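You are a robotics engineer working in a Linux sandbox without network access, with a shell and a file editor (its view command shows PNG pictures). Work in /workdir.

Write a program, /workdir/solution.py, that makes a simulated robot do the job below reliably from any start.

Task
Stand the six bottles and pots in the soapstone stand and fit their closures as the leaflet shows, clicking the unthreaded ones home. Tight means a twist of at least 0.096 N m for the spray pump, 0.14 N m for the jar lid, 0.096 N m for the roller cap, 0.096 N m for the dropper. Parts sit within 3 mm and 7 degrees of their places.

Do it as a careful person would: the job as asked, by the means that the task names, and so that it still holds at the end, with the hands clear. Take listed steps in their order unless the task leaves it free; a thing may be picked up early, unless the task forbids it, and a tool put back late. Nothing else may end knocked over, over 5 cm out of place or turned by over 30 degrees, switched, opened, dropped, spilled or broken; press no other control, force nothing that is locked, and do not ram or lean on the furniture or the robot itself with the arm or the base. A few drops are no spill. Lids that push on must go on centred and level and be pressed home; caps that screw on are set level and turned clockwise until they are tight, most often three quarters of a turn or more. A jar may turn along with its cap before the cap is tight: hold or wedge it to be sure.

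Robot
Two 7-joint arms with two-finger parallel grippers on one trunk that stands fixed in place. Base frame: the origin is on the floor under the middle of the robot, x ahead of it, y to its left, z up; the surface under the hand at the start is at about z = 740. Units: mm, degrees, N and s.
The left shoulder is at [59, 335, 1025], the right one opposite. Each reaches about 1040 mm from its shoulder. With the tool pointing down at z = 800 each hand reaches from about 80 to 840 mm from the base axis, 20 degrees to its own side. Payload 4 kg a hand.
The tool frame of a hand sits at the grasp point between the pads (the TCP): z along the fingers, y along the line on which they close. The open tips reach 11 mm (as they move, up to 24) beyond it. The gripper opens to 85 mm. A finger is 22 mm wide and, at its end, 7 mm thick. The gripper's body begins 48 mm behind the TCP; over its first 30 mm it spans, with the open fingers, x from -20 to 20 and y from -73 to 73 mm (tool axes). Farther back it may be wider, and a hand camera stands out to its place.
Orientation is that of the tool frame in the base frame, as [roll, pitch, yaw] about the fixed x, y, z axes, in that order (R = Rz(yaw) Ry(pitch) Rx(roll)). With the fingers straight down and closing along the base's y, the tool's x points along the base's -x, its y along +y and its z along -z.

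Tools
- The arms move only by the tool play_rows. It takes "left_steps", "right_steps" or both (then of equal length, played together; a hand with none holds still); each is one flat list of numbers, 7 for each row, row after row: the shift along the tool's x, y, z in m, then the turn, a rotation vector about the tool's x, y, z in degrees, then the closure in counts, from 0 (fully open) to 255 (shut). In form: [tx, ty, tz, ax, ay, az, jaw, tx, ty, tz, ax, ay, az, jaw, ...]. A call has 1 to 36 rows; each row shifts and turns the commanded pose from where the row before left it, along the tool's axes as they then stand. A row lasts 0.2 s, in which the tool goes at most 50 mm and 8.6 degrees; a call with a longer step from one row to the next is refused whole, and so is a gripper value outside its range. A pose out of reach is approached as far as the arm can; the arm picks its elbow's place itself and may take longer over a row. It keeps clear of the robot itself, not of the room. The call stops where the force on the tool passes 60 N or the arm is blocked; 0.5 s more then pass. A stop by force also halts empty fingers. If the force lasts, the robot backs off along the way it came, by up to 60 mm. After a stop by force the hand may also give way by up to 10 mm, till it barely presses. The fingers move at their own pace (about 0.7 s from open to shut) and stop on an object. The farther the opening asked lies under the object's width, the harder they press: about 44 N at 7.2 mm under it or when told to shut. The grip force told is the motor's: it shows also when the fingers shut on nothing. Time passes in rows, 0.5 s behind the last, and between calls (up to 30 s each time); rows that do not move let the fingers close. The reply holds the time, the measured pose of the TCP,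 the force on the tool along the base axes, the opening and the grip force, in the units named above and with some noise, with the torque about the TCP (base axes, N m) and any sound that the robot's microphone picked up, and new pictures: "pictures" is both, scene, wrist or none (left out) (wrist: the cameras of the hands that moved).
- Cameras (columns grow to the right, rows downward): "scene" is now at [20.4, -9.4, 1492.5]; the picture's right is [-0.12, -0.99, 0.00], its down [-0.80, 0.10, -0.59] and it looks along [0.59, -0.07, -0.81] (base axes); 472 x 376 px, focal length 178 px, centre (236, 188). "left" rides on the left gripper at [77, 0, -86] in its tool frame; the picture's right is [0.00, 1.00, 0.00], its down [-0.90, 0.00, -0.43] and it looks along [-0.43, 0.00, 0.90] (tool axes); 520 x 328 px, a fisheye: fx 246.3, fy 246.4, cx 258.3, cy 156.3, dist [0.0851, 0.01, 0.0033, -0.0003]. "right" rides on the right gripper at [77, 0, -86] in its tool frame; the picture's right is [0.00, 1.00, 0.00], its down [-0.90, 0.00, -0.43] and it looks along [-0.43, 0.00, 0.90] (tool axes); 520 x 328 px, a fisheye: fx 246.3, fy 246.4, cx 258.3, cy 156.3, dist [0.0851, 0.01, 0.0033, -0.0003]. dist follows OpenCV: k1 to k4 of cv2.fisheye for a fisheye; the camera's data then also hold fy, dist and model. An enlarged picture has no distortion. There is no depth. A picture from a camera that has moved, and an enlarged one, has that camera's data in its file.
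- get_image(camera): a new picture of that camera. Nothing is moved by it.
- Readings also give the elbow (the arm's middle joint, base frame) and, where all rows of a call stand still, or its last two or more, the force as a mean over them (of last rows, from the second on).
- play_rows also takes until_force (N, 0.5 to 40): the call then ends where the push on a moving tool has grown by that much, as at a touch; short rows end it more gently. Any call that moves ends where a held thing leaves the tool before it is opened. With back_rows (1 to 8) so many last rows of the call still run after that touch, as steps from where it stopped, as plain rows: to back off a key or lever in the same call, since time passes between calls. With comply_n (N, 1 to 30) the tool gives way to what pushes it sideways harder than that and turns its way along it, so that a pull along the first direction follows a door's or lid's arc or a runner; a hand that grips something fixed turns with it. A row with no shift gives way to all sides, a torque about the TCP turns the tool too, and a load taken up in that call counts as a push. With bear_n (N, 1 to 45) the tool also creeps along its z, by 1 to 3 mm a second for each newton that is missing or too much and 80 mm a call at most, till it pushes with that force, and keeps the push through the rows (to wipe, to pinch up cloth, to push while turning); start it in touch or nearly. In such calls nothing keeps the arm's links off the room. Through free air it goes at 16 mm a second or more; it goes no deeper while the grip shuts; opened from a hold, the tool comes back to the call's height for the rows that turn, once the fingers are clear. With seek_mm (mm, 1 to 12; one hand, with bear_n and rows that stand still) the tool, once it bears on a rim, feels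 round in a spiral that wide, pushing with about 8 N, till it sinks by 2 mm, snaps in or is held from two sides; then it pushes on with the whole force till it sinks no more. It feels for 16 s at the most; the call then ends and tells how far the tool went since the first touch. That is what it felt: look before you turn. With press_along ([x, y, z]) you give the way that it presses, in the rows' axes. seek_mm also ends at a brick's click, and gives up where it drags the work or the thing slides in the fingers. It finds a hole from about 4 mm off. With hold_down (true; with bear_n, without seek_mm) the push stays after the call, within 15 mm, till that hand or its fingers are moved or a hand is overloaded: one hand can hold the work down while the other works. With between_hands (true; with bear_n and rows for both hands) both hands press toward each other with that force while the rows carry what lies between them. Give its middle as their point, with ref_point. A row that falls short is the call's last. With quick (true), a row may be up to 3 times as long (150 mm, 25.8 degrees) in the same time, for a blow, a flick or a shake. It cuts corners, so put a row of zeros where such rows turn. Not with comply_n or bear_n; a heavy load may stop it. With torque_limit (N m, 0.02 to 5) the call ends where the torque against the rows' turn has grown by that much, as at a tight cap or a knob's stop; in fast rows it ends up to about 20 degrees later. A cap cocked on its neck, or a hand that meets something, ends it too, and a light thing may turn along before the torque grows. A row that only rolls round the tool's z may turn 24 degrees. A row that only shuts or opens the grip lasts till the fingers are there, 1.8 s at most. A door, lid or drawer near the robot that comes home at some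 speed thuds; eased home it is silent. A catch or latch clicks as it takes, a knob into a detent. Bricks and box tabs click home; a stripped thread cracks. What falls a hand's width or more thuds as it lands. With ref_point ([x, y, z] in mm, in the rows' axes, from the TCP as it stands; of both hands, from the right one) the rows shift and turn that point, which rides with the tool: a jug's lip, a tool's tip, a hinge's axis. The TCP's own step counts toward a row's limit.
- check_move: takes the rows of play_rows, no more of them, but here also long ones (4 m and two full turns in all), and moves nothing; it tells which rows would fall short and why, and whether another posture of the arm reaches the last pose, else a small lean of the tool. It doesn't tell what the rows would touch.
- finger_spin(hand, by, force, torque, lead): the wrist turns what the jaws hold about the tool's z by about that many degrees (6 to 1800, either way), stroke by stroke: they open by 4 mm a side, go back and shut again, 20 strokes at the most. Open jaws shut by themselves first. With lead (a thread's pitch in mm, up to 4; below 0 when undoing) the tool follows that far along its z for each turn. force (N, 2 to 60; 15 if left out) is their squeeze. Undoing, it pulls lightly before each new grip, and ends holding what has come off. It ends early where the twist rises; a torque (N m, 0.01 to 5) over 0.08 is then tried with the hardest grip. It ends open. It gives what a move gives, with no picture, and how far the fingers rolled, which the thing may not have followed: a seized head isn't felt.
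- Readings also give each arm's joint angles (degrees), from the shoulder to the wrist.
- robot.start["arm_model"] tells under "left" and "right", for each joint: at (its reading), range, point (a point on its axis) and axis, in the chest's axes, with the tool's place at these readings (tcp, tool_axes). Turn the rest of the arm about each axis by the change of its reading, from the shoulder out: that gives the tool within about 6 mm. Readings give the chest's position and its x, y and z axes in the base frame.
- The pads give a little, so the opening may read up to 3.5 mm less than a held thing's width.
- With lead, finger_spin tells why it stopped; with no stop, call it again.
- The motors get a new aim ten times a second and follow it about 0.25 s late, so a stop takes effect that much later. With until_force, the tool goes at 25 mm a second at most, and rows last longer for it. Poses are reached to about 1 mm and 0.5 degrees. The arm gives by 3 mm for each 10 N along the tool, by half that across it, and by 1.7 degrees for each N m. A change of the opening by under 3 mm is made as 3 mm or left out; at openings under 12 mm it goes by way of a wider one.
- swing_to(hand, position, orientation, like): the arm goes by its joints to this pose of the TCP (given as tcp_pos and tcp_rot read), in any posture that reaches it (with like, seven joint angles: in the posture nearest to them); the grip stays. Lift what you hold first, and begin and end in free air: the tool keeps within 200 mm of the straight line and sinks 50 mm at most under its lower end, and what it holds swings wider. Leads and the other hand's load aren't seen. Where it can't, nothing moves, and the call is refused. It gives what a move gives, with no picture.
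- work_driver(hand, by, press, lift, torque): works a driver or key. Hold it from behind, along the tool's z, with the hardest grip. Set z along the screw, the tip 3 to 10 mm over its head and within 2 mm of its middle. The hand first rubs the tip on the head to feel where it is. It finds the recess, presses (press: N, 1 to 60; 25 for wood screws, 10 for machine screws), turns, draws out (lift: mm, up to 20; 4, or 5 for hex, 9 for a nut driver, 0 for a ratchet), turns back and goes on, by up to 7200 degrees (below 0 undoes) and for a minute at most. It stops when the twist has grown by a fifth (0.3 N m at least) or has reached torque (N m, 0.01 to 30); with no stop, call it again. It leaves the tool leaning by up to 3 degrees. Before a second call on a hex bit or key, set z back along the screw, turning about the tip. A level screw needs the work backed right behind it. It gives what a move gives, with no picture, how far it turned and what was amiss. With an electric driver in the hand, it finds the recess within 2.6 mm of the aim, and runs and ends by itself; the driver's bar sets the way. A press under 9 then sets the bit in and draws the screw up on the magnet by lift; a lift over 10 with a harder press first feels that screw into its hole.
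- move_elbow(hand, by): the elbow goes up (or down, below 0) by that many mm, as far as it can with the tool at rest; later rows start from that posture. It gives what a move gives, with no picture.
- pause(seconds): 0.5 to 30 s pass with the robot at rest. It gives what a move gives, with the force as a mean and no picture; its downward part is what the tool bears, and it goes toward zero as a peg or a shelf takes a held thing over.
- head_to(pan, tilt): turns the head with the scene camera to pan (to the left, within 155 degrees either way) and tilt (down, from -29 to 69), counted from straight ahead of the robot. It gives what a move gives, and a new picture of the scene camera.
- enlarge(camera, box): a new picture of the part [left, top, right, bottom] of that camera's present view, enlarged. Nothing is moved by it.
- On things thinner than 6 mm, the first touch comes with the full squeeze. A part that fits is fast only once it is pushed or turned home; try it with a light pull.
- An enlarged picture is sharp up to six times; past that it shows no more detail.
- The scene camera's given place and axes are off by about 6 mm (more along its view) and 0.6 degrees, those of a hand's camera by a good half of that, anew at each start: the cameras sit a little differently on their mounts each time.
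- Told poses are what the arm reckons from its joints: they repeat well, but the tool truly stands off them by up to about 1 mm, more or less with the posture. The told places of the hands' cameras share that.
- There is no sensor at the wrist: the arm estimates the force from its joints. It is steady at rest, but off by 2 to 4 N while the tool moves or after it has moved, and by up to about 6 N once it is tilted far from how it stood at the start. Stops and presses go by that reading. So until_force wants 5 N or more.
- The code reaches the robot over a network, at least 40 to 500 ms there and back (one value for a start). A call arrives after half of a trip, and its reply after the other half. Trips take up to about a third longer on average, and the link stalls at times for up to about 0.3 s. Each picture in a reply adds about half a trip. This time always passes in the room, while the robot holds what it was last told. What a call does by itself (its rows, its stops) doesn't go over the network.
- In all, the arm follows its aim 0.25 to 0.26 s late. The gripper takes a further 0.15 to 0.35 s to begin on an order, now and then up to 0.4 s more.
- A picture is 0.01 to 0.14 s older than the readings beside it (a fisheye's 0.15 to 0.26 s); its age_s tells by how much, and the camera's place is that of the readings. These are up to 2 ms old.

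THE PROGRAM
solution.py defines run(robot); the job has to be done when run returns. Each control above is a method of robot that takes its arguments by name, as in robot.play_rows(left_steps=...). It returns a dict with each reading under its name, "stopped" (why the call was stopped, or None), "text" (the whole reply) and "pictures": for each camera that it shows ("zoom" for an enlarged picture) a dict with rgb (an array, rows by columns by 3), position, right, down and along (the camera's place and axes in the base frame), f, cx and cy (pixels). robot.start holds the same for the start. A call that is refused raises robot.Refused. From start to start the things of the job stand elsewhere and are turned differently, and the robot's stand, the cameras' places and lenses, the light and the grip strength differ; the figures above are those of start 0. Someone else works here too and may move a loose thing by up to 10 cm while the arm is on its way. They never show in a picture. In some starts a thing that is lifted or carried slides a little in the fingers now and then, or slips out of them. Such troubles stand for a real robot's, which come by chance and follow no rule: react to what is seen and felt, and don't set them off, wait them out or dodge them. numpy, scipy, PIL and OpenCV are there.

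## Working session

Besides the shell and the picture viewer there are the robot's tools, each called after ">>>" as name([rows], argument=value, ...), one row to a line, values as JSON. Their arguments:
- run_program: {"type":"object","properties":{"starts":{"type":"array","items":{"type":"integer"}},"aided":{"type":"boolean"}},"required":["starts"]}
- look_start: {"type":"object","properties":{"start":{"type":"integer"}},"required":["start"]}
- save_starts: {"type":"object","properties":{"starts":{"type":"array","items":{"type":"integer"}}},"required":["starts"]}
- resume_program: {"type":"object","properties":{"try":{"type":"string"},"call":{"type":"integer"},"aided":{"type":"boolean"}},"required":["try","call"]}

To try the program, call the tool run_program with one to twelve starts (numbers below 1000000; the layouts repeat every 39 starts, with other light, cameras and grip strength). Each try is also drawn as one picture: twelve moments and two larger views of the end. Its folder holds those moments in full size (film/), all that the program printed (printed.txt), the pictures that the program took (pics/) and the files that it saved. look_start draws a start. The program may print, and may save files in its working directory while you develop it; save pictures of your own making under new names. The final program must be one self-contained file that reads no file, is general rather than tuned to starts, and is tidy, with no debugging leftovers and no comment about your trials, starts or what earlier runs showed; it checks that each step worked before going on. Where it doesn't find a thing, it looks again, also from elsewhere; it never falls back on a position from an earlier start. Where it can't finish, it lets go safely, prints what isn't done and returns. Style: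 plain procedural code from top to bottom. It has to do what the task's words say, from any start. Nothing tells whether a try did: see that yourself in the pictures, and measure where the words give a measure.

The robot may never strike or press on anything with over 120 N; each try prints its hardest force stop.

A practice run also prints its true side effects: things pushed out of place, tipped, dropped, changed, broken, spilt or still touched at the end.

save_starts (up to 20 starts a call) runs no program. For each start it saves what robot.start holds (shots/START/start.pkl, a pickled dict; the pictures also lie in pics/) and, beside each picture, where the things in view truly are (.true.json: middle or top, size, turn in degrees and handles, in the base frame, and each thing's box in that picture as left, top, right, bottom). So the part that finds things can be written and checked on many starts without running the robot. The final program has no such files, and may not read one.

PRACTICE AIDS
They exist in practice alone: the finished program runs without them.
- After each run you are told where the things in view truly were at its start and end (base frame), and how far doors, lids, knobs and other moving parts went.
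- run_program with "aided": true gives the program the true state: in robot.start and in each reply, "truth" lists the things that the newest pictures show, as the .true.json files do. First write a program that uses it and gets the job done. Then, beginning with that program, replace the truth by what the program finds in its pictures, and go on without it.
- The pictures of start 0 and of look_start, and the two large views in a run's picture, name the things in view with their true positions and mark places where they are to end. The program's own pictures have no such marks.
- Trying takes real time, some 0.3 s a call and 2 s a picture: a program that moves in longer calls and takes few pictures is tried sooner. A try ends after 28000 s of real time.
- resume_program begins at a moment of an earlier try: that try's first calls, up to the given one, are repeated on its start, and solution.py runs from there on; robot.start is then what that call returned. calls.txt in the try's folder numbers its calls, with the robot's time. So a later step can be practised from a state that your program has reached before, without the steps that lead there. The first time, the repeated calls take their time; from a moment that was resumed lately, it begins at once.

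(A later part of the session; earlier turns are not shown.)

```bash
cd /workdir && cat src/k_job.py
```

```text
# ---- The job ----

def home(name):
    """Where a part belongs."""
    if name in POCKETS:
        return POSES["stand"] @ frame(np.eye(3), [*POCKETS[name], -STAND["depth"]])
    return POSES[SEATS[name][0]] @ frame(np.eye(3), UP * SEATS[name][1])


def base_of(name):
    """The bottle or pot that a part belongs to."""
    return name if name in POCKETS else base_of(SEATS[name][0])


def entry(name):
    """How high over its place a part is clear of what it goes into or over."""
    if name in POCKETS:
        return STAND["depth"]
    tops = [placed(POSES[part], UP * PARTS[part]["height"])[2] for part in DONE if base_of(part) == base_of(name)]
    return max(tops) - home(name)[2, 3]


def misfit(name):
    """How far a part is beside its place and over it, and how much it leans."""
    offset = bounds(name, POSES[name])[0] - bounds(name, home(name))[0]
    return np.linalg.norm(offset[:2]), offset[2], angle_between(POSES[name][:3, 2], UP)


def is_on_seat(name):
    """Whether a part sits squarely in its pocket or on its neck, home or not; one that is right down can't be beside it."""
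    if name not in POSES:
        return False
    aside, above, tilt = misfit(name)
    if name in FAST:
        return aside < 8 and above < 12 and tilt < 20
    facing = name not in LABELLED or POSES[name][:3, 1] @ home(name)[:3, 1] > 0.9
    return aside < (6 if above < 2 else 3.5) and -4 < above < (3 if name in POCKETS else 10) and tilt < 8 and facing


def plan_fitting(name):
    """The move that takes a part straight to its place, or None."""
    if name not in SLEEVED and angle_between(POSES[name][:3, 2], UP) > 20:
        return None
    goals = home(name)[None] if name in LABELLED else spun(home(name), 4 if name in POCKETS else 24)
    return plan_move(name, goals, 65 if name in POINTED else 95 if name in SLEEVED else 32, entry(name) + 20)


def plan_detour(name):
    """A move that leaves a part where it can be taken on from: to its place, or else to be stood up; or None."""
    here = POSES[name]
    for lying in (False, True):
        for plan in parkings(name, lying):
            POSES[name] = shifted(plan["rest"], -0.7 * UP)
            onward = next(parkings(name, False), None) if lying and name not in SLEEVED else plan_fitting(name)
            POSES[name] = here
            if onward:
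                return plan
    return None


def make_room(name):
    """Put a loose neighbour that is in the way somewhere else, or else shift the part itself; False if neither can be done."""
    skin, ease = placed(POSES[name], PARTS[name]["skin"]), grip_ease(name, POSES[name])
    gaps = {part: prism_distance(skin, np.array(part_prisms(part, POSES[part]))).min()
            for part in GRIPS if part in POSES and part not in DONE and part != name}
    for part in sorted(gaps, key=gaps.get):
        if gaps[part] < 70 and grip_ease(name, POSES[name], [part]) > 2 * ease + 0.3:
            locate(part)
            plan = next(itertools.chain(parkings(part, False), parkings(part, True)), None)
            if plan:
                note("plan", name, "moves " + part)
                park(part, plan)
                locate(part)
                return True
    plan = plan_shift(name)
    if plan:
        note("plan", name, f"nudge {plan['hand'][0]} {plan['push'].round()} lean {lean_of(plan['pose']):.0f} size {plan['size']:.0f}")
        (drag if plan["size"] else nudge)(name, plan)
        check_table(plan["pose"][:3, 3])
    return plan is not None


def fetch(name):
    """Get a part into a hand and over its place, putting it down on the way to grip it anew if need be."""
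    for _ in range(6):
        locate(name)
        if is_on_seat(name):
            raise Setback(f"the {name} turns out to be in its place")
        plan = plan_fitting(name)
        detour = None if plan else plan_detour(name)
        note("plan", name, plan and describe(plan), detour and describe(detour))
        if plan:
            take(name, plan, entry(name) + 20)
            return plan["hand"]
        if detour:
            park(name, detour)
        elif not make_room(name):
            break
    raise Setback(f"there is no way to grip the {name}")


def look_at_seat(hand, name):
    """From over its place, see how a part sits in the hand and where its place is; False if that seems to be gone."""
    if name in POCKETS:
        host, loose = "stand", (2, 2, 0.2, 0.02, 0.02, 0.3)
        view = check_hold(hand, corners(shifted(home(name), UP * STAND["depth"]), (60, 60)))
    else:
        host, loose = SEATS[name][0], (1, 1, 0.2, 0.2, 0.2, 0.5)
        view = check_hold(hand, ball(*bounds(host, POSES[host])))
    seen = fit(host, POSES[host], [view], (3, 2, 1.2), loose)
    note("seat", name, support(host, seen, [view]), seen[:3, 3] - POSES[host][:3, 3], turn_between(POSES[host], seen))
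    POSES[host] = seen
    borne_out, shown = support(host, seen, [view])
    telling, enough = (0.04, 0.48) if name in POCKETS else (0.1, 0.3)
    return shown < telling or borne_out > enough


def aim(hand, height):
    """The tool pose that has the part in the hand some height over its place, turned as little as can be."""
    name, held = HELD[hand]
    now, goal = tool(hand) @ held, home(name)
    if PARTS[name]["square"]:
        goal = max(spun(goal, 4), key=lambda option: option[:3, 0] @ now[:3, 0])
    else:
        goal = goal @ frame(turn(UP * turn_between(goal, now)[2]), [0, 0, 0])
    return shifted(goal @ inverse(held), UP * height)


def height_left(hand):
    """How high the part in the hand still is over its place."""
    name, held = HELD[hand]
    return float((tool(hand) @ held)[2, 3] - home(name)[2, 3])


def log_state(tag, hand):
    off = (tool(hand) @ HELD[hand][1])[:3, 3] - home(HELD[hand][0])[:3, 3] if hand in HELD else tool(hand)[:3, 3]
    note(tag, off, np.array(NOW[hand + "_wrist_force"]), width(hand), LINK["clicked"])


def lower(hand, name):
    """Let the part in the hand down into its pocket or onto its neck until it bears; a bottle or plug feels round for its hole.

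    A threaded closure that is on its neck at all is left there, since it might take the bottle along if lifted."""
    enough = 4.5 if name in POINTED else 5.5 if name in POCKETS else 8.5
    threaded = name in SEATS and SEATS[name][2] > 0
    for force in (7, 11, 15):
        if height_left(hand) > entry(name) + 3 or force > 7:
            feel(hand, aim(hand, min(entry(name) + 5, height_left(hand))), 14, 5)
        if height_left(hand) > 32 and feel(hand, aim(hand, 24), force, 3) < 1.5:
            look_at_seat(hand, name)
        feel(hand, aim(hand, -5), force, 1.5)
        log_state("down", hand)
        if enough < height_left(hand) < (22 if threaded or name in POCKETS else 10 if name in POINTED else 0):
            seek = {} if threaded else {"seek_mm": 5}
            play(hand, [np.zeros(6)] * 2, bear_n=force + 2, press_along=(-tool(hand)[2, :3]).tolist(), **seek)
            note("  seek", extra_text())
            log_state("sought", hand)
        if height_left(hand) < (12 if threaded and force == 15 else enough):
            return
        glide(hand, shifted(tool(hand), UP * 7), 5)
        look_at_seat(hand, name)
    raise Setback(f"the {name} does not go in")


def press(hand, name, depth, more=0.0):
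    """Push a part straight down, harder step by step until it clicks or has sunk by some depth, and ease off again.

    The arm gives sideways under the load; the rows make up for that as it grows and wanes. A slanted hand pushes
    only lightly. Where the hardest push is not enough, the hand is sent down by some more."""
    start, at_ease, axes = tool(hand), force_on(hand), tool(hand)[:3, :3]
    forces, last, made_up = [9, 15, 22, 30, 38, 45, 45] if lean_of(start) < 35 else [9, 15], 9, np.zeros(3)
    while forces:
        force = forces.pop(0)
        if force == 22 and JAWS[hand] > 0:
            set_jaws(hand, 0)
        aside = ((start - tool(hand))[:3, 3] + 0.15 * (force_on(hand) - at_ease)) * [1, 1, 0]
        aside += (made_up + aside) * (force - last) / max(last, 15)
        play(hand, [[*aside @ axes / 3, 0, 0, 0]] * 3, bear_n=force, press_along=(-axes[2]).tolist())
        note("  press", force, tool(hand)[:3, 3] - start[:3, 3], force_on(hand), LINK["clicked"])
        if more and force == last == 45 and not LINK["clicked"]:
            play(hand, [[*-axes[2] * more / 2, 0, 0, 0]] * 2 + [np.zeros(6)] * 2)
        sunk = start[2, 3] - tool(hand)[2, 3]
        if sunk > depth + 6:
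            play(hand, [[*axes[2] * (sunk + 0.3 * force) / 6, 0, 0, 0]] * 6)
            raise Setback(f"the {hand} hand has slid off what it pressed")
        if force >= last and (not forces or LINK["clicked"] or sunk > depth):
            forces = [eased for eased in (31, 21, 12, 5) if eased < force - 3]
        last, made_up = force, made_up + aside
    if LINK["clicked"]:
        FAST.append(name)


def follow_stack(bottle, views):
    """Note how a bottle has shifted in its pocket, with all that is on it."""
    shift = (fit(bottle, POSES[bottle], views, (4, 3, 2, 1.2), (2, 2, 0.1, 0.1, 0.1, 1)) - POSES[bottle])[:3, 3] * [1, 1, 0]
    note("  stack", shift)
    for part in DONE:
        if base_of(part) == bottle:
            POSES[part] = shifted(POSES[part], shift)


def look_seated(name):
    """See how a part sits at its place; it is forgotten if it isn't there."""
    centre, radius = bounds(name, shifted(home(name), 3 * UP))
    views = close_views(nearer_hand(centre), centre, radius + 10, 3, [name, "stand"])
    if name in SEATS:
        follow_stack(base_of(name), views)
    square = level(frame(POSES[name][:3, :3], home(name)[:3, 3]))
    mouth = frame(np.eye(3), square[:3, 3] + UP * entry(name))
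    cocked = [shifted(mouth @ frame(turn(turn(UP * side)[:, 0] * tilt), [0, 0, 0]) @ inverse(mouth) @ square, UP * tilt / 3.5)
              for side in range(0, 360, 45) for tilt in (14, 28)]
    best = (-1.0, None)
    for guesses_of_pose in ([POSES[name], square, shifted(square, 5 * UP), shifted(square, 10 * UP)], cocked):
        if best[0] < 2 * plausible(name):
            poses = [fit(name, pose, views, (4, 3, 2, 1.2), (3, 3, 4, 3, 3, 3)) for pose in guesses_of_pose]
            best = max([best] + [(merit(name, pose, views) - 0.003 * angle_between(pose[:3, 2], UP), pose) for pose in poses],
                       key=lambda pair: pair[0])
    score, POSES[name] = best
    note("seated", name, score, misfit(name), turn_between(home(name), POSES[name])[2] if name in POCKETS else "")
    if score < (0.2 if name in FAST else 0.8) * plausible(name):
        forget(name)
        raise Setback(f"the {name} is not in its place")
    if name in LABELLED:
        POSES[name] = turned_to_label(name, POSES[name], views)


def set_in(name):
    """Bring a part to its place and leave it there, pressed home if it goes without turning."""
    hand = fetch(name)
    if name in POCKETS:
        set_jaws(hand, 0)    # lest the pocket's rim push the bottle up in the fingers
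    if not look_at_seat(hand, name) and name not in DOUBTED:
        DOUBTED.append(name)
        raise Setback(f"the place of the {name} is not where it was")
    LINK["clicked"] = False
    lower(hand, name)
    checkpoint("down " + name)
    if name in SEATS and not SEATS[name][2]:
        press(hand, name, max(height_left(hand), 0) + 3.5)
        log_state("pressed", hand)
    let_go(hand)
    look_seated(name)


def plan_upright(name, height, opening, widest):
    """Hand, pose and posture for the fingers to stand on a part's axis, and how far they can turn clockwise from there."""
    point = np.array([*bounds(name, POSES[name])[0][:2], height])
    yaws, options = np.arange(360, 0, -10), []
    for hand, lean in itertools.product(HANDS, (0, 2, 4, 6, 9)):
        tilt = turn(lean * unit(np.cross(UP, ARMS[hand]["point"][1] - point)))
        poses = np.array([backed(frame(tilt @ hand_down(yaw), point), tip_reach(opening)) for yaw in yaws])
        prisms = obstacles(skip=[part for part in [*DONE, name] if base_of(part) == base_of(name)])
        gaps = np.min([nearest(backed(poses, back), hand_points(opening + 12), prisms, 14).min(axis=1)
                       for back in (-7, 20, BACK)], axis=0)
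        joints, cost = best_postures(hand, poses, angles(hand), obstacles(hand))
        for k, steps in itertools.product(np.nonzero(np.isfinite(cost))[0], range(min(2, widest // 10), widest // 10 + 1)):
            gap = np.take(gaps, range(k, k + steps + 1 + (steps > 0)), mode="wrap").min()
            if gap > 3 and joints[k, 6] + 10 * steps < ARMS[hand]["range"][6, 1] - 35:
                options.append((cost[k] + 1.2 * lean - gap / 3 + 25 / (steps + 1), hand, poses[k], joints[k], 10 * steps))
    for _, hand, pose, near, stroke in sorted(options, key=lambda option: option[0])[:60]:
        stops = way_in(hand, pose, near, [backed(pose, BACK)])
        if stops and free_way(hand, (tool(hand), angles(hand)), stops[0], hand_clusters(opening + 12), obstacles(hand)):
            note("upright", name, hand, lean_of(pose), stroke, stops[0][1].round())
            return hand, pose, stops[0][1], stroke
    raise Setback(f"no hand gets over the {name}")


def push_home(name):
    """Press a part home with the shut fingers on its top; a pointed one is pressed in another way each time."""
    ways = POINTED.get(name, [(PARTS[name]["height"], 0)])
    height, size = ways[PUSHED.count(name) % len(ways)]
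    PUSHED.append(name)
    LINK["clicked"] = False
    hand, pose, posture, _ = plan_upright(name, POSES[name][2, 3] + height, size, 0)
    engage(hand)
    set_jaws(hand, size and size + 12)
    travel(hand, backed(pose, BACK), posture)
    if size:
        reach_round(hand, name, pose)
        squeeze(hand, size)
    if size or feel(hand, backed(pose, -8), 6, 2) > 1.5:
        press(hand, name, 6, 2.5 * (PUSHED.count(name) > 1))
    set_jaws(hand, size and size + 12)
    glide(hand, backed(pose, BACK), 15)


def screw(name):
    """Turn a closure that sits on its neck until it is tight, then turn its bottle back square in the pocket's play."""
    size, pitch = 2 * PARTS[name]["radius"], 4 if PARTS[name]["radius"] > 20 else 3
    low, high = GRIPS[name][0]
    start = POSES[name][2, 3]
    hand, pose, posture, stroke = plan_upright(name, start + max(low + 4.5, high - 16), size, 120)
    engage(hand)
    set_jaws(hand, size + 12)
    travel(hand, backed(pose, BACK), posture)
    reach_round(hand, name, pose)
    turned = stops = 0
    while stops < 2 and turned < 1500:
        reply = call("finger_spin", hand=hand, by=stroke, lead=pitch, force=15, torque=1.8 * SEATS[name][2])
        turned += reply["fingers rolled"]
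        stops = stops + 1 if reply["stopped"] else 0
        note("  spin", reply["fingers rolled"], reply["strokes"], (inverse(pose) @ tool(hand))[:3, 3], (reply["stopped"] or "")[:140])
        sunk = np.clip(turned / 360 * pitch, 0, max(start - home(name)[2, 3], 0))
        back = shifted(pose, -UP * sunk)
        play(hand, rows_between(tool(hand), back, 10, 8))
    note("screwed", name, turned, stops)
    if stops:
        FAST.append(name)
        squeeze(hand, size)
        play(hand, [[0, 0, 0, 0, 0, -27 / PARTS[base_of(name)]["radius"]]] * 2)
        set_jaws(hand, size + 12)
    glide(hand, backed(tool(hand), BACK), 15)
    if not stops:
        raise Setback(f"the {name} does not get tight")


def wants_click(name):
    """Whether a closure has a catch that has not been heard to take."""
    return name in SEATS and not SEATS[name][2] and name not in [*FAST, *LAID]


def install(name):
    """Bring a part home from wherever it is, and see that it is."""
    if is_on_seat(name):
        look_seated(name)
    if not is_on_seat(name):
        set_in(name)
        if not is_on_seat(name):
            raise Setback(f"the {name} does not sit right")
    threaded = name in SEATS and SEATS[name][2] > 0
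    if threaded or name in SEATS and name not in FAST:
        (screw if threaded else push_home)(name)
        look_seated(name)
    while wants_click(name) and is_on_seat(name) and PUSHED.count(name) < 5:
        push_home(name)
        look_seated(name)
    if not is_on_seat(name) or misfit(name)[1] > 2.8 and (threaded or name not in FAST):
        raise Setback(f"the {name} is not home")
    POSES[name] = level(frame(POSES[name][:3, :3], [*bounds(name, POSES[name])[0][:2], home(name)[2, 3]]))
    DONE.append(name)


def is_due(name):
    """Whether a part is still to be fitted, with all that goes under it in place."""
    stack = [part for part in [*POCKETS, *SEATS] if base_of(part) == base_of(name)]
    return name not in DONE and all(part in DONE for part in stack[:stack.index(name)])


def attempt(step, *arguments):
    """Try a step; after a setback, free the hands. True if it worked."""
    try:
        step(*arguments)
        return True
    except TROUBLES as trouble:
        print(f"Setback: {trouble}.")
    try:
        recover()
    except TROUBLES as trouble:
        print(f"Setback: {trouble}.")
    return False


def run(robot):
    """Fit all parts in their order; one that fails again and again is tried once more at the end."""
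    begin(robot)
    if any(attempt(look_over, pan) for pan in (0, -12, 12)):
        for name in [*POCKETS, *SEATS] * 2:
            for tries in range(5):
                if is_due(name) and not attempt(install, name):
                    attempt(check_stand)
                    if name in POSES and not is_on_seat(name):
                        attempt(check_table, POSES[name][:3, 3])
                    if name in POSES and not is_on_seat(name) and tries == 1:
                        attempt(look_elsewhere, name)
    for hand in HANDS:
        attempt(rest, hand)
    undone = [name + " (no click heard)" * (name in DONE) for name in [*POCKETS, *SEATS] if name not in DONE or wants_click(name)]
    print(f"Not done: {', '.join(undone)}." if undone else "All parts are in place.")
```

```bash
cd /workdir && cat src/j_hands.py; sed -n 165,207p src/i_plan.py
```

```text
# ---- Taking, carrying and letting go ----

def squeeze(hand, size, firm=False):
    """Close the jaws on a part: lightly on a wide one unless told to be firm, and hard on a narrow one."""
    set_jaws(hand, 0 if firm or size <= 20 else size - 3.5)
    if not size - 5 < width(hand) < size + 3.5:
        raise Setback(f"the jaws closed to {width(hand):.0f} mm on {size:.0f} mm")


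def centred(held, level, roll):
    """A part's pose in the tool frame once the jaws have closed on it at some height along its axis."""
    point = placed(held, UP * level)
    axis = unit(held[:3, 2] * [1, 0, 1])
    across = unit(np.cross(axis, [0, 1, 0]))
    sides = [np.c_[across, np.cross(axis, across), axis] @ turn(UP * spin) for spin in range(roll, 360, 90)]
    rotation = max(sides, key=lambda side: side[:, 0] @ held[:3, 0])
    return frame(rotation, point * [1, 0, 1] - rotation @ UP * level)


def reach_round(hand, name, pose):
    """Bring the open fingers round a part."""
    if feel(hand, pose, 9) > 2.5:
        raise Setback(f"the fingers met something on the way to the {name}")


def pick(name, plan):
    """Take hold of a part, after a last look at it."""
    hand, grip, start = plan["hand"], plan["grip"], plan["start"]
    engage(hand)
    set_jaws(hand, plan["size"] + plan["play"])
    travel(hand, backed(start @ grip, BACK), plan["posture"])
    settle()
    centre, radius = bounds(name, start)
    view = photograph(hand, ball(centre, radius + 8))
    pose = fit(name, start, [view], (3, 2, 1.2), (1.5, 1.5, 0.4, 0.4, 0.4, 0.8))
    note("last look", name, merit(name, pose, [view]), pose[:3, 3] - start[:3, 3], turn_between(start, pose))
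    if merit(name, pose, [view]) < 0.4 * plausible(name):
        SNAGS.append(start @ grip)
        raise Setback(f"the {name} is not where it was")
    try:
        reach_round(hand, name, pose @ grip)
        note("arrive", (inverse(pose @ grip) @ tool(hand))[:3, 3], turn_between(pose @ grip, tool(hand)))
        squeeze(hand, plan["size"], plan["firm"])
    except Setback:
        SNAGS.append(pose @ grip)
        set_jaws(hand, plan["size"] + plan["play"])
        feel(hand, backed(pose @ grip, BACK), 20)
        raise
    note("grip", name, plan["size"], width(hand), NOW[hand + "_finger_force"], NOW[hand + "_wrist_force"])
    held = centred(inverse(tool(hand)) @ pose, placed(grip, UP * (tip_reach(plan["size"]) - 6))[2], roll_of(name, start))
    if not PARTS[name]["square"]:
        held = max(spun(held, 4), key=lambda option: option[:3, 0] @ grip[0, :3])
    HELD[hand], GRIPPED[hand], TAKEN[hand] = (name, held), held, tool(hand) @ held
    del POSES[name]


def is_empty(hand):
    """Whether the jaws hold nothing; if they have gone slack, they are closed further to be sure."""
    if JAWS[hand] > 0 and NOW[hand + "_finger_force"] < 8:
        set_jaws(hand, 0)
    return width(hand) < 5


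def check_hold(hand, also=np.zeros((0, 3))):
    """Look at the part in the hand and note how it sits there, slid or not; returns the view.

    A slide along the line of sight hardly shows, so it takes more to be believed."""
    name, held = HELD[hand][0], GRIPPED[hand]
    settle()
    if is_empty(hand):
        raise Setback(f"the {name} has slipped out")
    was, axes = tool(hand) @ held, tool(hand)[:3, :3]
    centre, radius = bounds(name, was)
    view = photograph(hand, np.r_[ball(centre, radius + 6), also])
    pose = fit(name, was, [view], (3, 2, 1.2), (1, 0.4, 1, 0.5, 1.5, 0.5), axes)
    best = first = (merit(name, pose, [view]), pose)
    sinking = unit(axes[:, 1] * axes[2, 1] - UP)
    doubt = 0.1 + 0.16 * (sinking @ unit(centre - view["pose"][:3, 3])) ** 8
    pivot = frame(np.eye(3), placed(tool(hand), UP * (tip_reach(width(hand)) - 8)))
    for slide, twist in itertools.product(range(0, 33, 4), (0, -8, 8)):
        if slide > 12 and best[0] > plausible(name):
            break
        guess = shifted(pivot @ frame(turn(axes[:, 1] * twist), [0, 0, 0]) @ inverse(pivot) @ was, slide * sinking)
        pose = fit(name, guess, [view], (4, 3, 2, 1.2), (2, 0.4, 2, 0.5, 3, 0.5), axes)
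        score = merit(name, pose, [view]) - doubt - 0.012 * angle_between(pose[:3, 2], was[:3, 2])
        if score > max(best[0], plausible(name)):
            best = (score, pose)
    new = inverse(tool(hand)) @ best[1]
    note("hold", name, first[0], best[0], placed(new, PARTS[name]["middle"]) - placed(held, PARTS[name]["middle"]),
         held[:3, :3] @ turn_between(held, new), width(hand))
    if np.linalg.norm(placed(new, PARTS[name]["middle"]) - placed(held, PARTS[name]["middle"])) > 1.8:
        GRIPPED[hand] = new
    HELD[hand] = view["held"] = (name, new)
    return view


def let_go(hand):
    """Open the jaws a little and draw the hand back."""
    if is_empty(hand):
        raise Setback(f"the {HELD[hand][0]} has slipped out")
    name, held = HELD.pop(hand)
    POSES[name] = tool(hand) @ held
    set_jaws(hand, min(85, width(hand) + 9))
    glide(hand, backed(tool(hand), BACK), 15)


def lift(hand):
    glide(hand, shifted(tool(hand), UP * lift_height(tool(hand) @ HELD[hand][1])), 10)


def carry(hand, goal, rise, near):
    """Bring the part in the hand to some height over a goal, in a posture near a given one."""
    over = shifted(goal @ inverse(HELD[hand][1]), UP * rise)
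    posture, cost = (row[0] for row in best_postures(hand, [over], near, obstacles(hand)))
    travel(hand, over, posture if np.isfinite(cost) else None)


def put_down(hand, goal):
    """Set the part in the hand down on what is below it, at about a goal."""
    check_hold(hand)
    goal = goal @ inverse(HELD[hand][1])
    feel(hand, shifted(goal, UP * 8), 14, 5)
    touched = feel(hand, shifted(goal, -UP * 12), 6, 1.5)
    note("put down", touched, tool(hand)[:3, 3] - goal[:3, 3])
    let_go(hand)


def take(name, plan, rise):
    """Pick a part up and bring it over the goal of a plan."""
    hand = plan["hand"]
    pick(name, plan)
    lift(hand)
    check_hold(hand)
    try:
        carry(hand, plan["goal"], rise, plan["over"])
    except Setback:
        SNAGS.append(plan["start"] @ plan["grip"])
        raise


def park(name, plan):
    """Put a part down somewhere else."""
    take(name, plan, 25)
    put_down(plan["hand"], plan["goal"])
    POSES[name] = plan["rest"]


def nudge(name, plan):
    """Push a part along the table with the shut fingers; the same push is not tried again soon."""
    hand, start, way = plan["hand"], plan["pose"], unit(plan["push"])
    SNAGS.append(start)
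    engage(hand)
    set_jaws(hand, 0)
    travel(hand, backed(start, BACK), plan["posture"])
    if feel(hand, start, 7) < 2.5:
        if feel(hand, shifted(tool(hand), plan["push"] + 4 * way), 8, 3) < np.linalg.norm(plan["push"]) / 2:
            POSES[name] = plan["rest"]
        glide(hand, shifted(tool(hand), -3 * way + UP), 5)
    note("nudged", name, plan["push"], (tool(hand) - start)[:3, 3])
    glide(hand, backed(tool(hand), BACK), 15)


def drag(name, plan):
    """Pinch a part, lightly lest it spring out, and draw it along the table."""
    hand = plan["hand"]
    pick(name, plan)
    feel(hand, shifted(tool(hand), plan["push"] + 0.5 * UP), 10, 4)
    POSES[name] = tool(hand) @ HELD.pop(hand)[1]
    set_jaws(hand, plan["size"] + 9)
    glide(hand, backed(tool(hand), BACK), 15)


def recover():
    """After a setback, leave both hands empty and in free air."""
    for hand in list(HELD):
        name = HELD[hand][0]
        try:
            settle()
            if not is_empty(hand):
                lift(hand)
                carry(hand, TAKEN[hand], 25, angles(hand))
                put_down(hand, TAKEN[hand])
        except Setback:
            settle()
        if hand in HELD and not is_empty(hand):
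            feel(hand, shifted(tool(hand), UP * (ROOM["top"] - tool(hand)[2, 3])), 6)
            POSES[name] = tool(hand) @ HELD.pop(hand)[1]
            set_jaws(hand, min(85, width(hand) + 9))
        elif hand in HELD:
            POSES[name] = tool(hand) @ HELD.pop(hand)[1]
            forget(name)
    for hand in HANDS:
        if tool(hand)[2, 3] < ROOM["top"] + 150:
            feel(hand, shifted(tool(hand), UP * 60), 15)
                                  "firm": name in POCKETS and grip_cost[k] > 2, "start": starts[start], "goal": goals[goal]},
                           pick_near, put_near, rise)
            if plan:
                return plan
    return None


def free_places(name, count):
    """Flat places with much room round them, where a hand works well."""
    grid = np.stack(np.meshgrid(*[np.arange(low + 90, high - 90, 15) for low, high in zip(ROOM["low"], ROOM["high"])]),
                    axis=-1).reshape(-1, 2)
    levels = [floors(place, PARTS[name]["extent"] + 12) for place in grid]
    points = np.array([[*place, level[0]] for place, level in zip(grid, levels) if len(level) == 1])
    gaps = prism_distance(points + 14 * UP, obstacles(skip=[name, "table", *ROOM["boards"]])).min(axis=0)
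    for lost in set(LAST) - set(POSES):
        gaps = np.minimum(gaps, np.linalg.norm(points - bounds(lost, LAST[lost])[0], axis=1) - 40)
    worth = (np.minimum(gaps - PARTS[name]["extent"], 60) - 0.05 * np.linalg.norm(points - POSES[name][:3, 3], axis=1)
             - 0.3 * np.maximum(np.abs(points[:, 0] - 500) - 110, 0) - 0.5 * np.maximum(np.abs(points[:, 1] + 30) - 380, 0))
    places = []
    for _ in range(count):
        places.append(points[worth.argmax()])
        worth[np.linalg.norm(points - places[-1], axis=1) < 90] = -np.inf
    return places


def resting_poses(name, place, tilt):
    """The poses in which a part rests at a place with its axis at a tilt."""
    turns = [(0, tilt, spin) for spin in range(0, 360, 15)] if tilt % 180 == 0 else \
        [(heading, tilt, spin) for heading in range(0, 360, 30) for spin in range(roll_of(name, POSES[name]), 360, 90)]
    middle, skin = PARTS[name]["middle"], PARTS[name]["skin"]
    return np.array([frame(rotation, place - (rotation @ middle) * [1, 1, 0] - UP * (skin @ rotation[2]).min())
                     for rotation in Rotation.from_euler("ZYZ", turns, degrees=True).as_matrix()])


def raising_costs(poses):
    """For each pose of a lying part, how awkward it is for either hand to come at it aslant from its top end."""
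    headings = np.degrees(np.arctan2(poses[:, 1, 2], poses[:, 0, 2]))
    slants = np.array([frame(hand_down(heading, 45), pose[:3, 3]) for heading, pose in zip(headings, poses)])
    slants = np.r_[slants, slants @ frame(turn(UP * 180), [0, 0, 0])]
    costs = [best_postures(hand, slants, angles(hand), obstacles(hand))[1] for hand in HANDS]
    return 2 * np.reshape(costs, (4, -1)).min(axis=0)
```

```bash
cd /workdir && cat src/h_track.py; cat src/e_room.py
```

```text
# ---- Keeping track of things ----

def close_views(hand, centre, radius, count, skip=(), distance=215, facing=UP):
    """Enlarged views of a place from several directions, all more or less toward a given one."""
    engage(hand)
    mount = CAMERAS[hand]["mount"][:3, 3]
    rays = [turn(UP * side) @ turn([0, slant, 0]) @ UP for side in range(0, 360, 30) for slant in (18, 32, 44)]
    hidden = np.array([blocked(ball(centre, radius / 2)[:5], np.tile(distance * ray, (5, 1)), obstacles(skip=skip)).mean()
                       for ray in rays])
    grips = [hand_down(yaw, lean) for yaw in range(0, 360, 30) for lean in (0, 20, 40)]
    poses = np.array([frame(grip, centre + distance * ray - grip @ mount) for ray in rays for grip in grips])
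    rays, hidden = np.repeat(rays, len(grips), axis=0), np.repeat(hidden, len(grips))
    pixels = lens_pixels(hand, (ball(centre, radius) - poses[:, None, :3, 3]) @ poses[:, :3, :3])
    usable = np.nonzero(((pixels > [45, 6]) & (pixels < [475, 196])).all(axis=(1, 2)) & (rays @ facing > 0.35))[0]
    prisms = obstacles(hand)
    usable = usable[nearest(poses[usable], carried(hand), prisms).min(axis=1) > 22]
    poses, rays, hidden = poses[usable], rays[usable], hidden[usable]
    joints, cost = best_postures(hand, poses, angles(hand), prisms)
    cost += 5 * hidden + np.abs(rays[:, 2] - 0.82) * 3
    views, apart = [], np.full(len(poses), 55.0)
    for _ in range(count + 3):
        price = cost + np.abs(joints - angles(hand)).max(axis=1) / 45 - apart / 9
        if len(views) == count or not np.isfinite(price).any():
            break
        k = price.argmin()
        cost[k] = np.inf
        try:
            travel(hand, poses[k], joints[k])
        except Setback:
            cost[np.abs(joints - joints[k]).max(axis=1) < 25] += 3
            continue
        settle()
        views.append(photograph(hand, ball(centre, radius)))
        apart = np.minimum(apart, np.degrees(np.arccos(np.clip(rays @ rays[k], -1, 1))))
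    if len(views) < 2:
        raise Setback(f"the {hand} hand can't look at {centre.round()}")
    return views


def nearer_hand(place):
    """The hand to use at a place: the one that is out already, if it reaches well."""
    def span(hand):
        return np.linalg.norm(place[:2] - ARMS[hand]["point"][1, :2])

    busy = [hand for hand in HANDS if np.linalg.norm(tool(hand)[:3, 3] - REST[hand]) > 20 and span(hand) < 700]
    return min(busy or HANDS, key=span)


def bounds(name, pose):
    """Middle and radius of a ball round a thing."""
    shape = PARTS[name]
    return placed(pose, UP * shape["height"] / 2), np.hypot(shape["height"] / 2, 1.1 * shape["radius"])


def lettering(name, pose, views):
    """How much a bottle's side -y looks lettered; not a number if the views hardly show it."""
    half, top = PARTS[name]["radius"], PARTS[name]["rings"][2, 0]
    across, upward = np.linspace(-0.5, 0.5, 30) * half, np.linspace(0.56, 0.86, 20)[:, None] * top
    patch = np.stack(np.broadcast_arrays(across, -half, upward), axis=-1)
    points = placed(pose, patch).reshape(-1, 3)
    total = weight = 0.0
    for view in views:
        eye, pixels = view["pose"][:3, 3], project(view, points)
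        shown = inside(view, pixels) & ~blocked(points, eye - points, screens(view, name))
        facing = max(0, -pose[:3, 1] @ unit(eye - points.mean(axis=0)) - 0.15) * (shown.mean() > 0.8)
        grey = np.log(sample(colours(view), pixels)[:, 0].reshape(20, 30) / np.float32(16) + 10)
        strokes = np.abs(grey - cv2.blur(grey, (7, 1))) > 0.05
        total += facing * (strokes.mean() + 0.5 * likeness("label", hues(view, pixels)).mean())
        weight += facing
    return total / weight if weight > 0.08 else np.nan


def turned_to_label(name, pose, views):
    """The pose of a standing bottle, turned so that its label is on the side -y; unseen sides are looked at if need be."""
    sides = [pose @ frame(turn(UP * spin), [0, 0, 0]) for spin in range(0, 360, 90)]
    centre, radius = bounds(name, pose)
    scores = [lettering(name, side, views) for side in sides]
    for k, facing in enumerate(-side[:3, 1] for side in sides):
        if np.isnan(scores[k]) and np.nan_to_num(scores).max() < 0.42:
            try:
                views = views + close_views(nearer_hand(centre), centre, radius + 12, 2, [name, "stand"], facing=facing)
            except Setback:
                continue
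            scores = [lettering(name, side, views) for side in sides]
    note("label", name, np.array(scores))
    return sides[np.nan_to_num(scores, nan=0.38).argmax()]


def plausible(name):
    """The merit from which a part counts as seen."""
    return 0.1 if name in MIRRORING else 0.18


def forget(name):
    """Note that a part is not where it was thought to be."""
    LAST[name] = POSES.pop(name)
    FAST[:] = [part for part in FAST if part != name]


def grounded(name, pose):
    """A part's pose put right in height, if it is all but on the ground."""
    ground = np.array([ROOM["fixtures"][key] for key in ("table", *ROOM["boards"])] + part_prisms("stand", POSES["stand"]))
    gap = prism_distance(placed(pose, PARTS[name]["skin"]), ground).min()
    lying = -4 < gap < (0 if name in SLEEVED and pose[2, 2] > 0.9 else 3)
    return shifted(pose, UP * (np.clip(gap, -0.7, 0.7) - gap)) if lying else pose


def inspect(name):
    """Look closely at a loose part where it is thought to be and note its best pose there; returns the merit."""
    centre, radius = bounds(name, POSES[name])
    views = close_views(nearer_hand(centre), centre, radius + 12, 4, [name])
    found = [refined(name, POSES[name], views), search_at(name, placed(POSES[name], PARTS[name]["middle"]), views, count=8)]
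    if SLEEVED.get(name) in POSES and np.linalg.norm(POSES[SLEEVED[name]][:2, 3] - centre[:2]) < 12:
        found.append(search_sleeve(name, centre, views))
    score, pose = max(found, key=lambda pair: pair[0])
    note("inspect", name, score, pose, [f[0] for f in found])
    POSES[name] = grounded(name, pose)
    if name in LABELLED and score > plausible(name) and pose[2, 2] > 0.9:
        POSES[name] = turned_to_label(name, POSES[name], views)
    return score


def review(views):
    """Forget the loose parts that some views don't show where they were, and look in them for all that is missing."""
    for name in [name for name in GRIPS if name in POSES and name not in DONE]:
        shown = views_of(POSES[name][:3, 3], views, 5)
        if sum(match_edges(name, POSES[name], view, 1)["seen"] for view in shown) > 2.5 and \
                refined(name, POSES[name], shown)[0] < 0.4 * plausible(name):
            note("review drops", name)
            forget(name)
    return search([name for name in PARTS if name not in POSES], views)


def confirm(name, doubts, tried):
    """Look closely at the places where a part may be, adding them to those tried; True once it is seen."""
    poses = [POSES.pop(name)] if name in POSES else []
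    for pose in poses + [pose for part, pose in doubts if part == name][:3]:
        if all(np.linalg.norm(bounds(name, pose)[0] - bounds(name, earlier)[0]) > 10 for _, earlier in tried):
            POSES[name] = pose
            try:
                score = inspect(name)
            except Setback:
                score = 0.0
            tried.append((score, POSES[name]))
            if score > 1.4 * plausible(name):
                return True
            del POSES[name]
    return False


def hunt(name, doubts=()):
    """Look for a part: round where it was last known, then all over the table, and again from other sides."""
    tried = []
    if confirm(name, doubts, tried):
        return
    for yaw in [None] * (name in LAST) + [35, -35, 0]:
        if yaw is None:
            place = np.array([*bounds(name, LAST[name])[0][:2], ROOM["top"] + 20])
            views = close_views(nearer_hand(place), place, 118, 5, distance=345)
        else:
            views = [view for hand in HANDS for view in survey(hand, yaw)]
        doubts = review(views)
        sighted = POSES.get(name)
        note("hunt", name, yaw, POSES.get(name), [pose for part, pose in doubts if part == name])
        if confirm(name, doubts, tried):
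            return
        score, pose = max(tried, key=lambda pair: pair[0], default=(0, None))
        agreed = sighted is not None and pose is not None and \
            np.linalg.norm(bounds(name, sighted)[0] - bounds(name, pose)[0]) < 5
        if yaw is not None and score > (0.3 if agreed else 1) * plausible(name):
            POSES[name] = pose
            return
    raise Setback(f"the {name} is nowhere to be seen")


def locate(name):
    """Make sure of a loose part's pose."""
    if name in LAST:
        POSES.setdefault(name, LAST[name])
    if name in POSES and inspect(name) < plausible(name):
        forget(name)
    if name not in POSES:
        hunt(name)


def look_elsewhere(name):
    """A part that shows only faintly and can't be taken may be a false sighting: see whether it shows better elsewhere."""
    tried = [(inspect(name), POSES[name])]
    if tried[0][0] < 0.3:
        views = [view for hand in HANDS for view in survey(hand, 35)]
        here = POSES.pop(name)[:3, 3]
        found = sorted(candidates(name, colour_spots([name], views), views, 10), key=lambda entry: -entry[0])
        confirm(name, [(name, pose) for score, pose, *_ in found
                       if score > 0 and overlap(name, pose) < 6 and np.linalg.norm(pose[:3, 3] - here) > 35], tried)
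        POSES[name] = max(tried, key=lambda pair: pair[0])[1]


def check_stand():
    """See that the stand is where it was; if it isn't, look for it nearby and note that all in it has moved along."""
    def sought(pose, shown):
        pose = fit("stand", pose, shown, (14, 9, 5, 2.5, 1.2), (15, 15, 0.2, 0.02, 0.02, 8))
        return support("stand", pose, shown)[0], pose

    was = POSES["stand"]
    views = close_views(nearer_hand(was[:3, 3]), was[:3, 3], 135, 3, ["stand", *DONE], 400)
    score, pose = sought(was, views)
    if score < 0.5:
        steps = range(-100, 101, 20)
        seeds = [was @ frame(turn(UP * spin), [x, y, 0]) for x, y, spin in itertools.product(steps, steps, (0, -12, 12))]
        likely = sorted((sought(seed, views[:1]) for seed in seeds), key=lambda pair: -pair[0])[:12]
        score, pose = max((sought(seed, views) for _, seed in likely), key=lambda pair: pair[0])
    note("stand", score, pose, was)
    if score > 0.5 and np.linalg.norm(corners(pose, STAND["half"]) - corners(was, STAND["half"]), axis=1).max() > 3:
        POSES.update({name: pose @ inverse(was) @ POSES[name] for name in ["stand", *DONE]})


def check_table(place):
    """Look over the half of the table round a place: its board may have slid, with all that is on it."""
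    key, was = min(ROOM["boards"].items(), key=lambda entry: abs(entry[1][1, 3] - place[1]))
    views = survey("left" if was[1, 3] > ROOM["boards"][1 - key][1, 3] else "right")
    pose = seen_board(was, views)
    note("board", support("board", pose, views), support("board", was, views), pose[:3, 3] - was[:3, 3], turn_between(was, pose))
    moved = np.linalg.norm(corners(pose, BOARD["half"]) - corners(was, BOARD["half"]), axis=1).max()
    if moved > 2.5 and support("board", pose, views)[0] > support("board", was, views)[0]:
        POSES.update({name: pose @ inverse(was) @ POSES[name] for name in POSES
                      if name in PARTS and is_over(placed(POSES[name], PARTS[name]["middle"]), was, BOARD["half"])})
        note_board(key, pose)
    review(views)


def look_over(pan):
    """Find the table, calibrate both hands' cameras and find all things."""
    for hand in HANDS[::-1]:
        rest(hand)
    views = look_round(pan)
    find_room(views)
    POSES.clear()
    POSES["stand"] = spot_stand(views)[1]
    views, sightings = [], []
    for hand in HANDS:
        engage(hand)
        close, wide = stand_views(hand), survey(hand)
        sightings += sight_stand(hand, close + wide)
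        views += wide
    calibrate(sightings)
    for view in views:
        view["pose"] = true_pose(view)
    measure_room(views)
    find_towel(views)
    del ROOM["fixtures"]["unseen things"]
    doubts = search(list(PARTS), views)
    note("missing", [name for name in PARTS if name not in POSES])
    for name in [*SLEEVES, *GRIPS]:
        if name not in POSES:
            confirm(name, doubts, [])
    if any(name not in POSES for name in PARTS):
        doubts = review([view for hand in HANDS[::-1] for view in survey(hand, -35)])
        for name in [*SLEEVES, *GRIPS]:
            if name not in POSES:
                confirm(name, doubts, [])


# ---- The room, by the head camera ----

def table_picture(views, height, step):
    """The plane at a height as the views show it, and the place (x, y) of each of its cells."""
    places = np.stack(np.meshgrid(np.arange(100, 1250, step), np.arange(-1100, 1100, step), indexing="ij"), axis=-1)
    picture = np.zeros(places.shape[:2] + (3,), np.uint8)
    for view in views:
        pixels = project(view, np.dstack([places, np.full(places.shape[:2], height)]))
        picture[inside(view, pixels)] = sample(view["rgb"], pixels[inside(view, pixels)])
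    return picture, places


def blobs(mask, least):
    count, labels, stats, _ = cv2.connectedComponentsWithStats(mask.astype(np.uint8))
    order = sorted(range(1, count), key=lambda k: -stats[k, cv2.CC_STAT_AREA])
    return [labels == k for k in order if stats[k, cv2.CC_STAT_AREA] >= least]


def block(low, high):
    middle, half = np.add(low, high) / 2, np.subtract(high, low) / 2
    return prism(frame(np.eye(3), middle), half[0], half[1], -half[2], half[2])


def note_leaflet(foot, margin):
    """Note the leaflet's holder: a leaning card on a flat foot, and whatever may prop up its middle."""
    ROOM["leaflet"] = foot
    face, half = foot @ frame(turn([0, LEAFLET["lean"], 0]), [0, 0, 0]), LEAFLET["half"] + margin
    for name, pose, depth, wide, high in (("leaflet", face, 8, half, LEAFLET["high"]), ("leaflet's foot", foot, 100, half, 4),
                                          ("leaflet's prop", face, 60, half - 80, LEAFLET["high"])):
        ROOM["fixtures"][name] = prism(pose @ frame(np.eye(3), [depth, 0, 0]), depth + margin, wide, -30, high)


def note_board(key, pose):
    ROOM["boards"][key] = pose
    ROOM["fixtures"][key] = prism(pose, *BOARD["half"], -BOARD["high"], 0)


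def find_room(views):
    """Find the table's top between the walls, the leaflet and the boards."""
    step, top = 4, ROOM["top"]
    picture, places = table_picture(views, top, step)
    shade = tint(cv2.GaussianBlur(picture, (0, 0), 0.8))
    x, y = places[..., 0], places[..., 1]
    wood_tint = np.median(shade[(np.abs(x - 350) < 70) & (np.abs(y) < 250)], axis=0)
    wood = np.linalg.norm((shade - wood_tint) / [0.17, 0.32], axis=2) < 1
    wood = blobs(ndimage.binary_opening(wood, np.ones((2, 2))), 0)[0]
    front, back = x[wood.sum(axis=1) > 25, 0][[0, -1]]
    right, left = y[0, wood.sum(axis=0) > 25][[0, -1]]
    ROOM.update(low=np.array([front, right]), high=np.array([back, left]))
    fixtures = ROOM["fixtures"]
    fixtures["table"] = block([front, right - 500, top - 100], [back + 500, left + 500, top])
    fixtures["unseen things"] = block([front, right, top - 100], [back, left, top + 110])
    fixtures["back wall"] = block([back - 10, -2000, 0], [back + 500, 2000, 2500])
    fixtures["left wall"] = block([-500, left - 10, 0], [2000, left + 500, 2500])
    fixtures["window sill"] = block([back - 75, -2000, top + 320], [back + 500, 2000, top + 420])
    depth = np.where(wood, x, 0).max(axis=0)
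    cut = (depth < back - 110) & (y[0] > right + 40) & (y[0] < left - 40)
    if cut.sum() < 25:
        raise Setback("the leaflet is not in view")
    foot = np.percentile(depth[cut], 55)
    span = y[0, blobs((cut & (depth < foot + 40))[None], 0)[0][0]]
    note_leaflet(frame(np.eye(3), [foot, span.mean(), top]), 20)
    bare = (~wood & (shade[..., 0] < wood_tint[0] - 0.1) & (x < back - 60)).astype(np.float32)
    size = 2 * np.array(BOARD["half"]) // step
    within, around = (ndimage.uniform_filter(bare, size + extra) for extra in (-2, 6))
    fit = (2.2 * within - 1.2 * around) * ((places > ROOM["low"] + 130) & (places < ROOM["high"] - 130)).all(axis=2)
    for number in range(2):
        middle = places[np.unravel_index(fit.argmax(), fit.shape)]
        fit[(np.abs(places - middle) < 2 * np.array(BOARD["half"]) + 60).all(axis=2)] = 0
        note_board(number, frame(np.eye(3), [*middle, top + BOARD["high"]]))


def spot_stand(views):
    """The stand's rough pose, by the pattern of its dark pockets."""
    step, height = 3, ROOM["top"] + STAND["high"]
    picture, places = table_picture(views, height, step)
    grey = picture[..., 1:].mean(axis=2).astype(np.float32)
    grid = np.stack(np.meshgrid(*[np.arange(-48, 49) * step] * 2, indexing="ij"), axis=-1)
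    on_table = ((places > ROOM["low"] + 60) & (places < ROOM["high"] - 60)).all(axis=2)[48:-48, 48:-48]
    best = (-1, None)
    for yaw in range(0, 360, 6):
        local = grid @ turn([0, 0, yaw])[:2, :2]
        pattern = np.ones(grid.shape[:2], np.float32)
        for name, place in POCKETS.items():
            pattern[np.abs(local - place).max(axis=2) < PARTS[name]["radius"]] = 0
        mask = (np.abs(local) < STAND["half"]).all(axis=2).astype(np.float32)
        scores = np.nan_to_num(cv2.matchTemplate(grey, pattern, cv2.TM_CCOEFF_NORMED, mask=mask), posinf=0) * on_table
        row, column = np.unravel_index(scores.argmax(), scores.shape)
        if scores.max() > best[0]:
            best = (scores.max(), frame(turn([0, 0, yaw]), [*places[row + 48, column + 48], height]))
    return best
```

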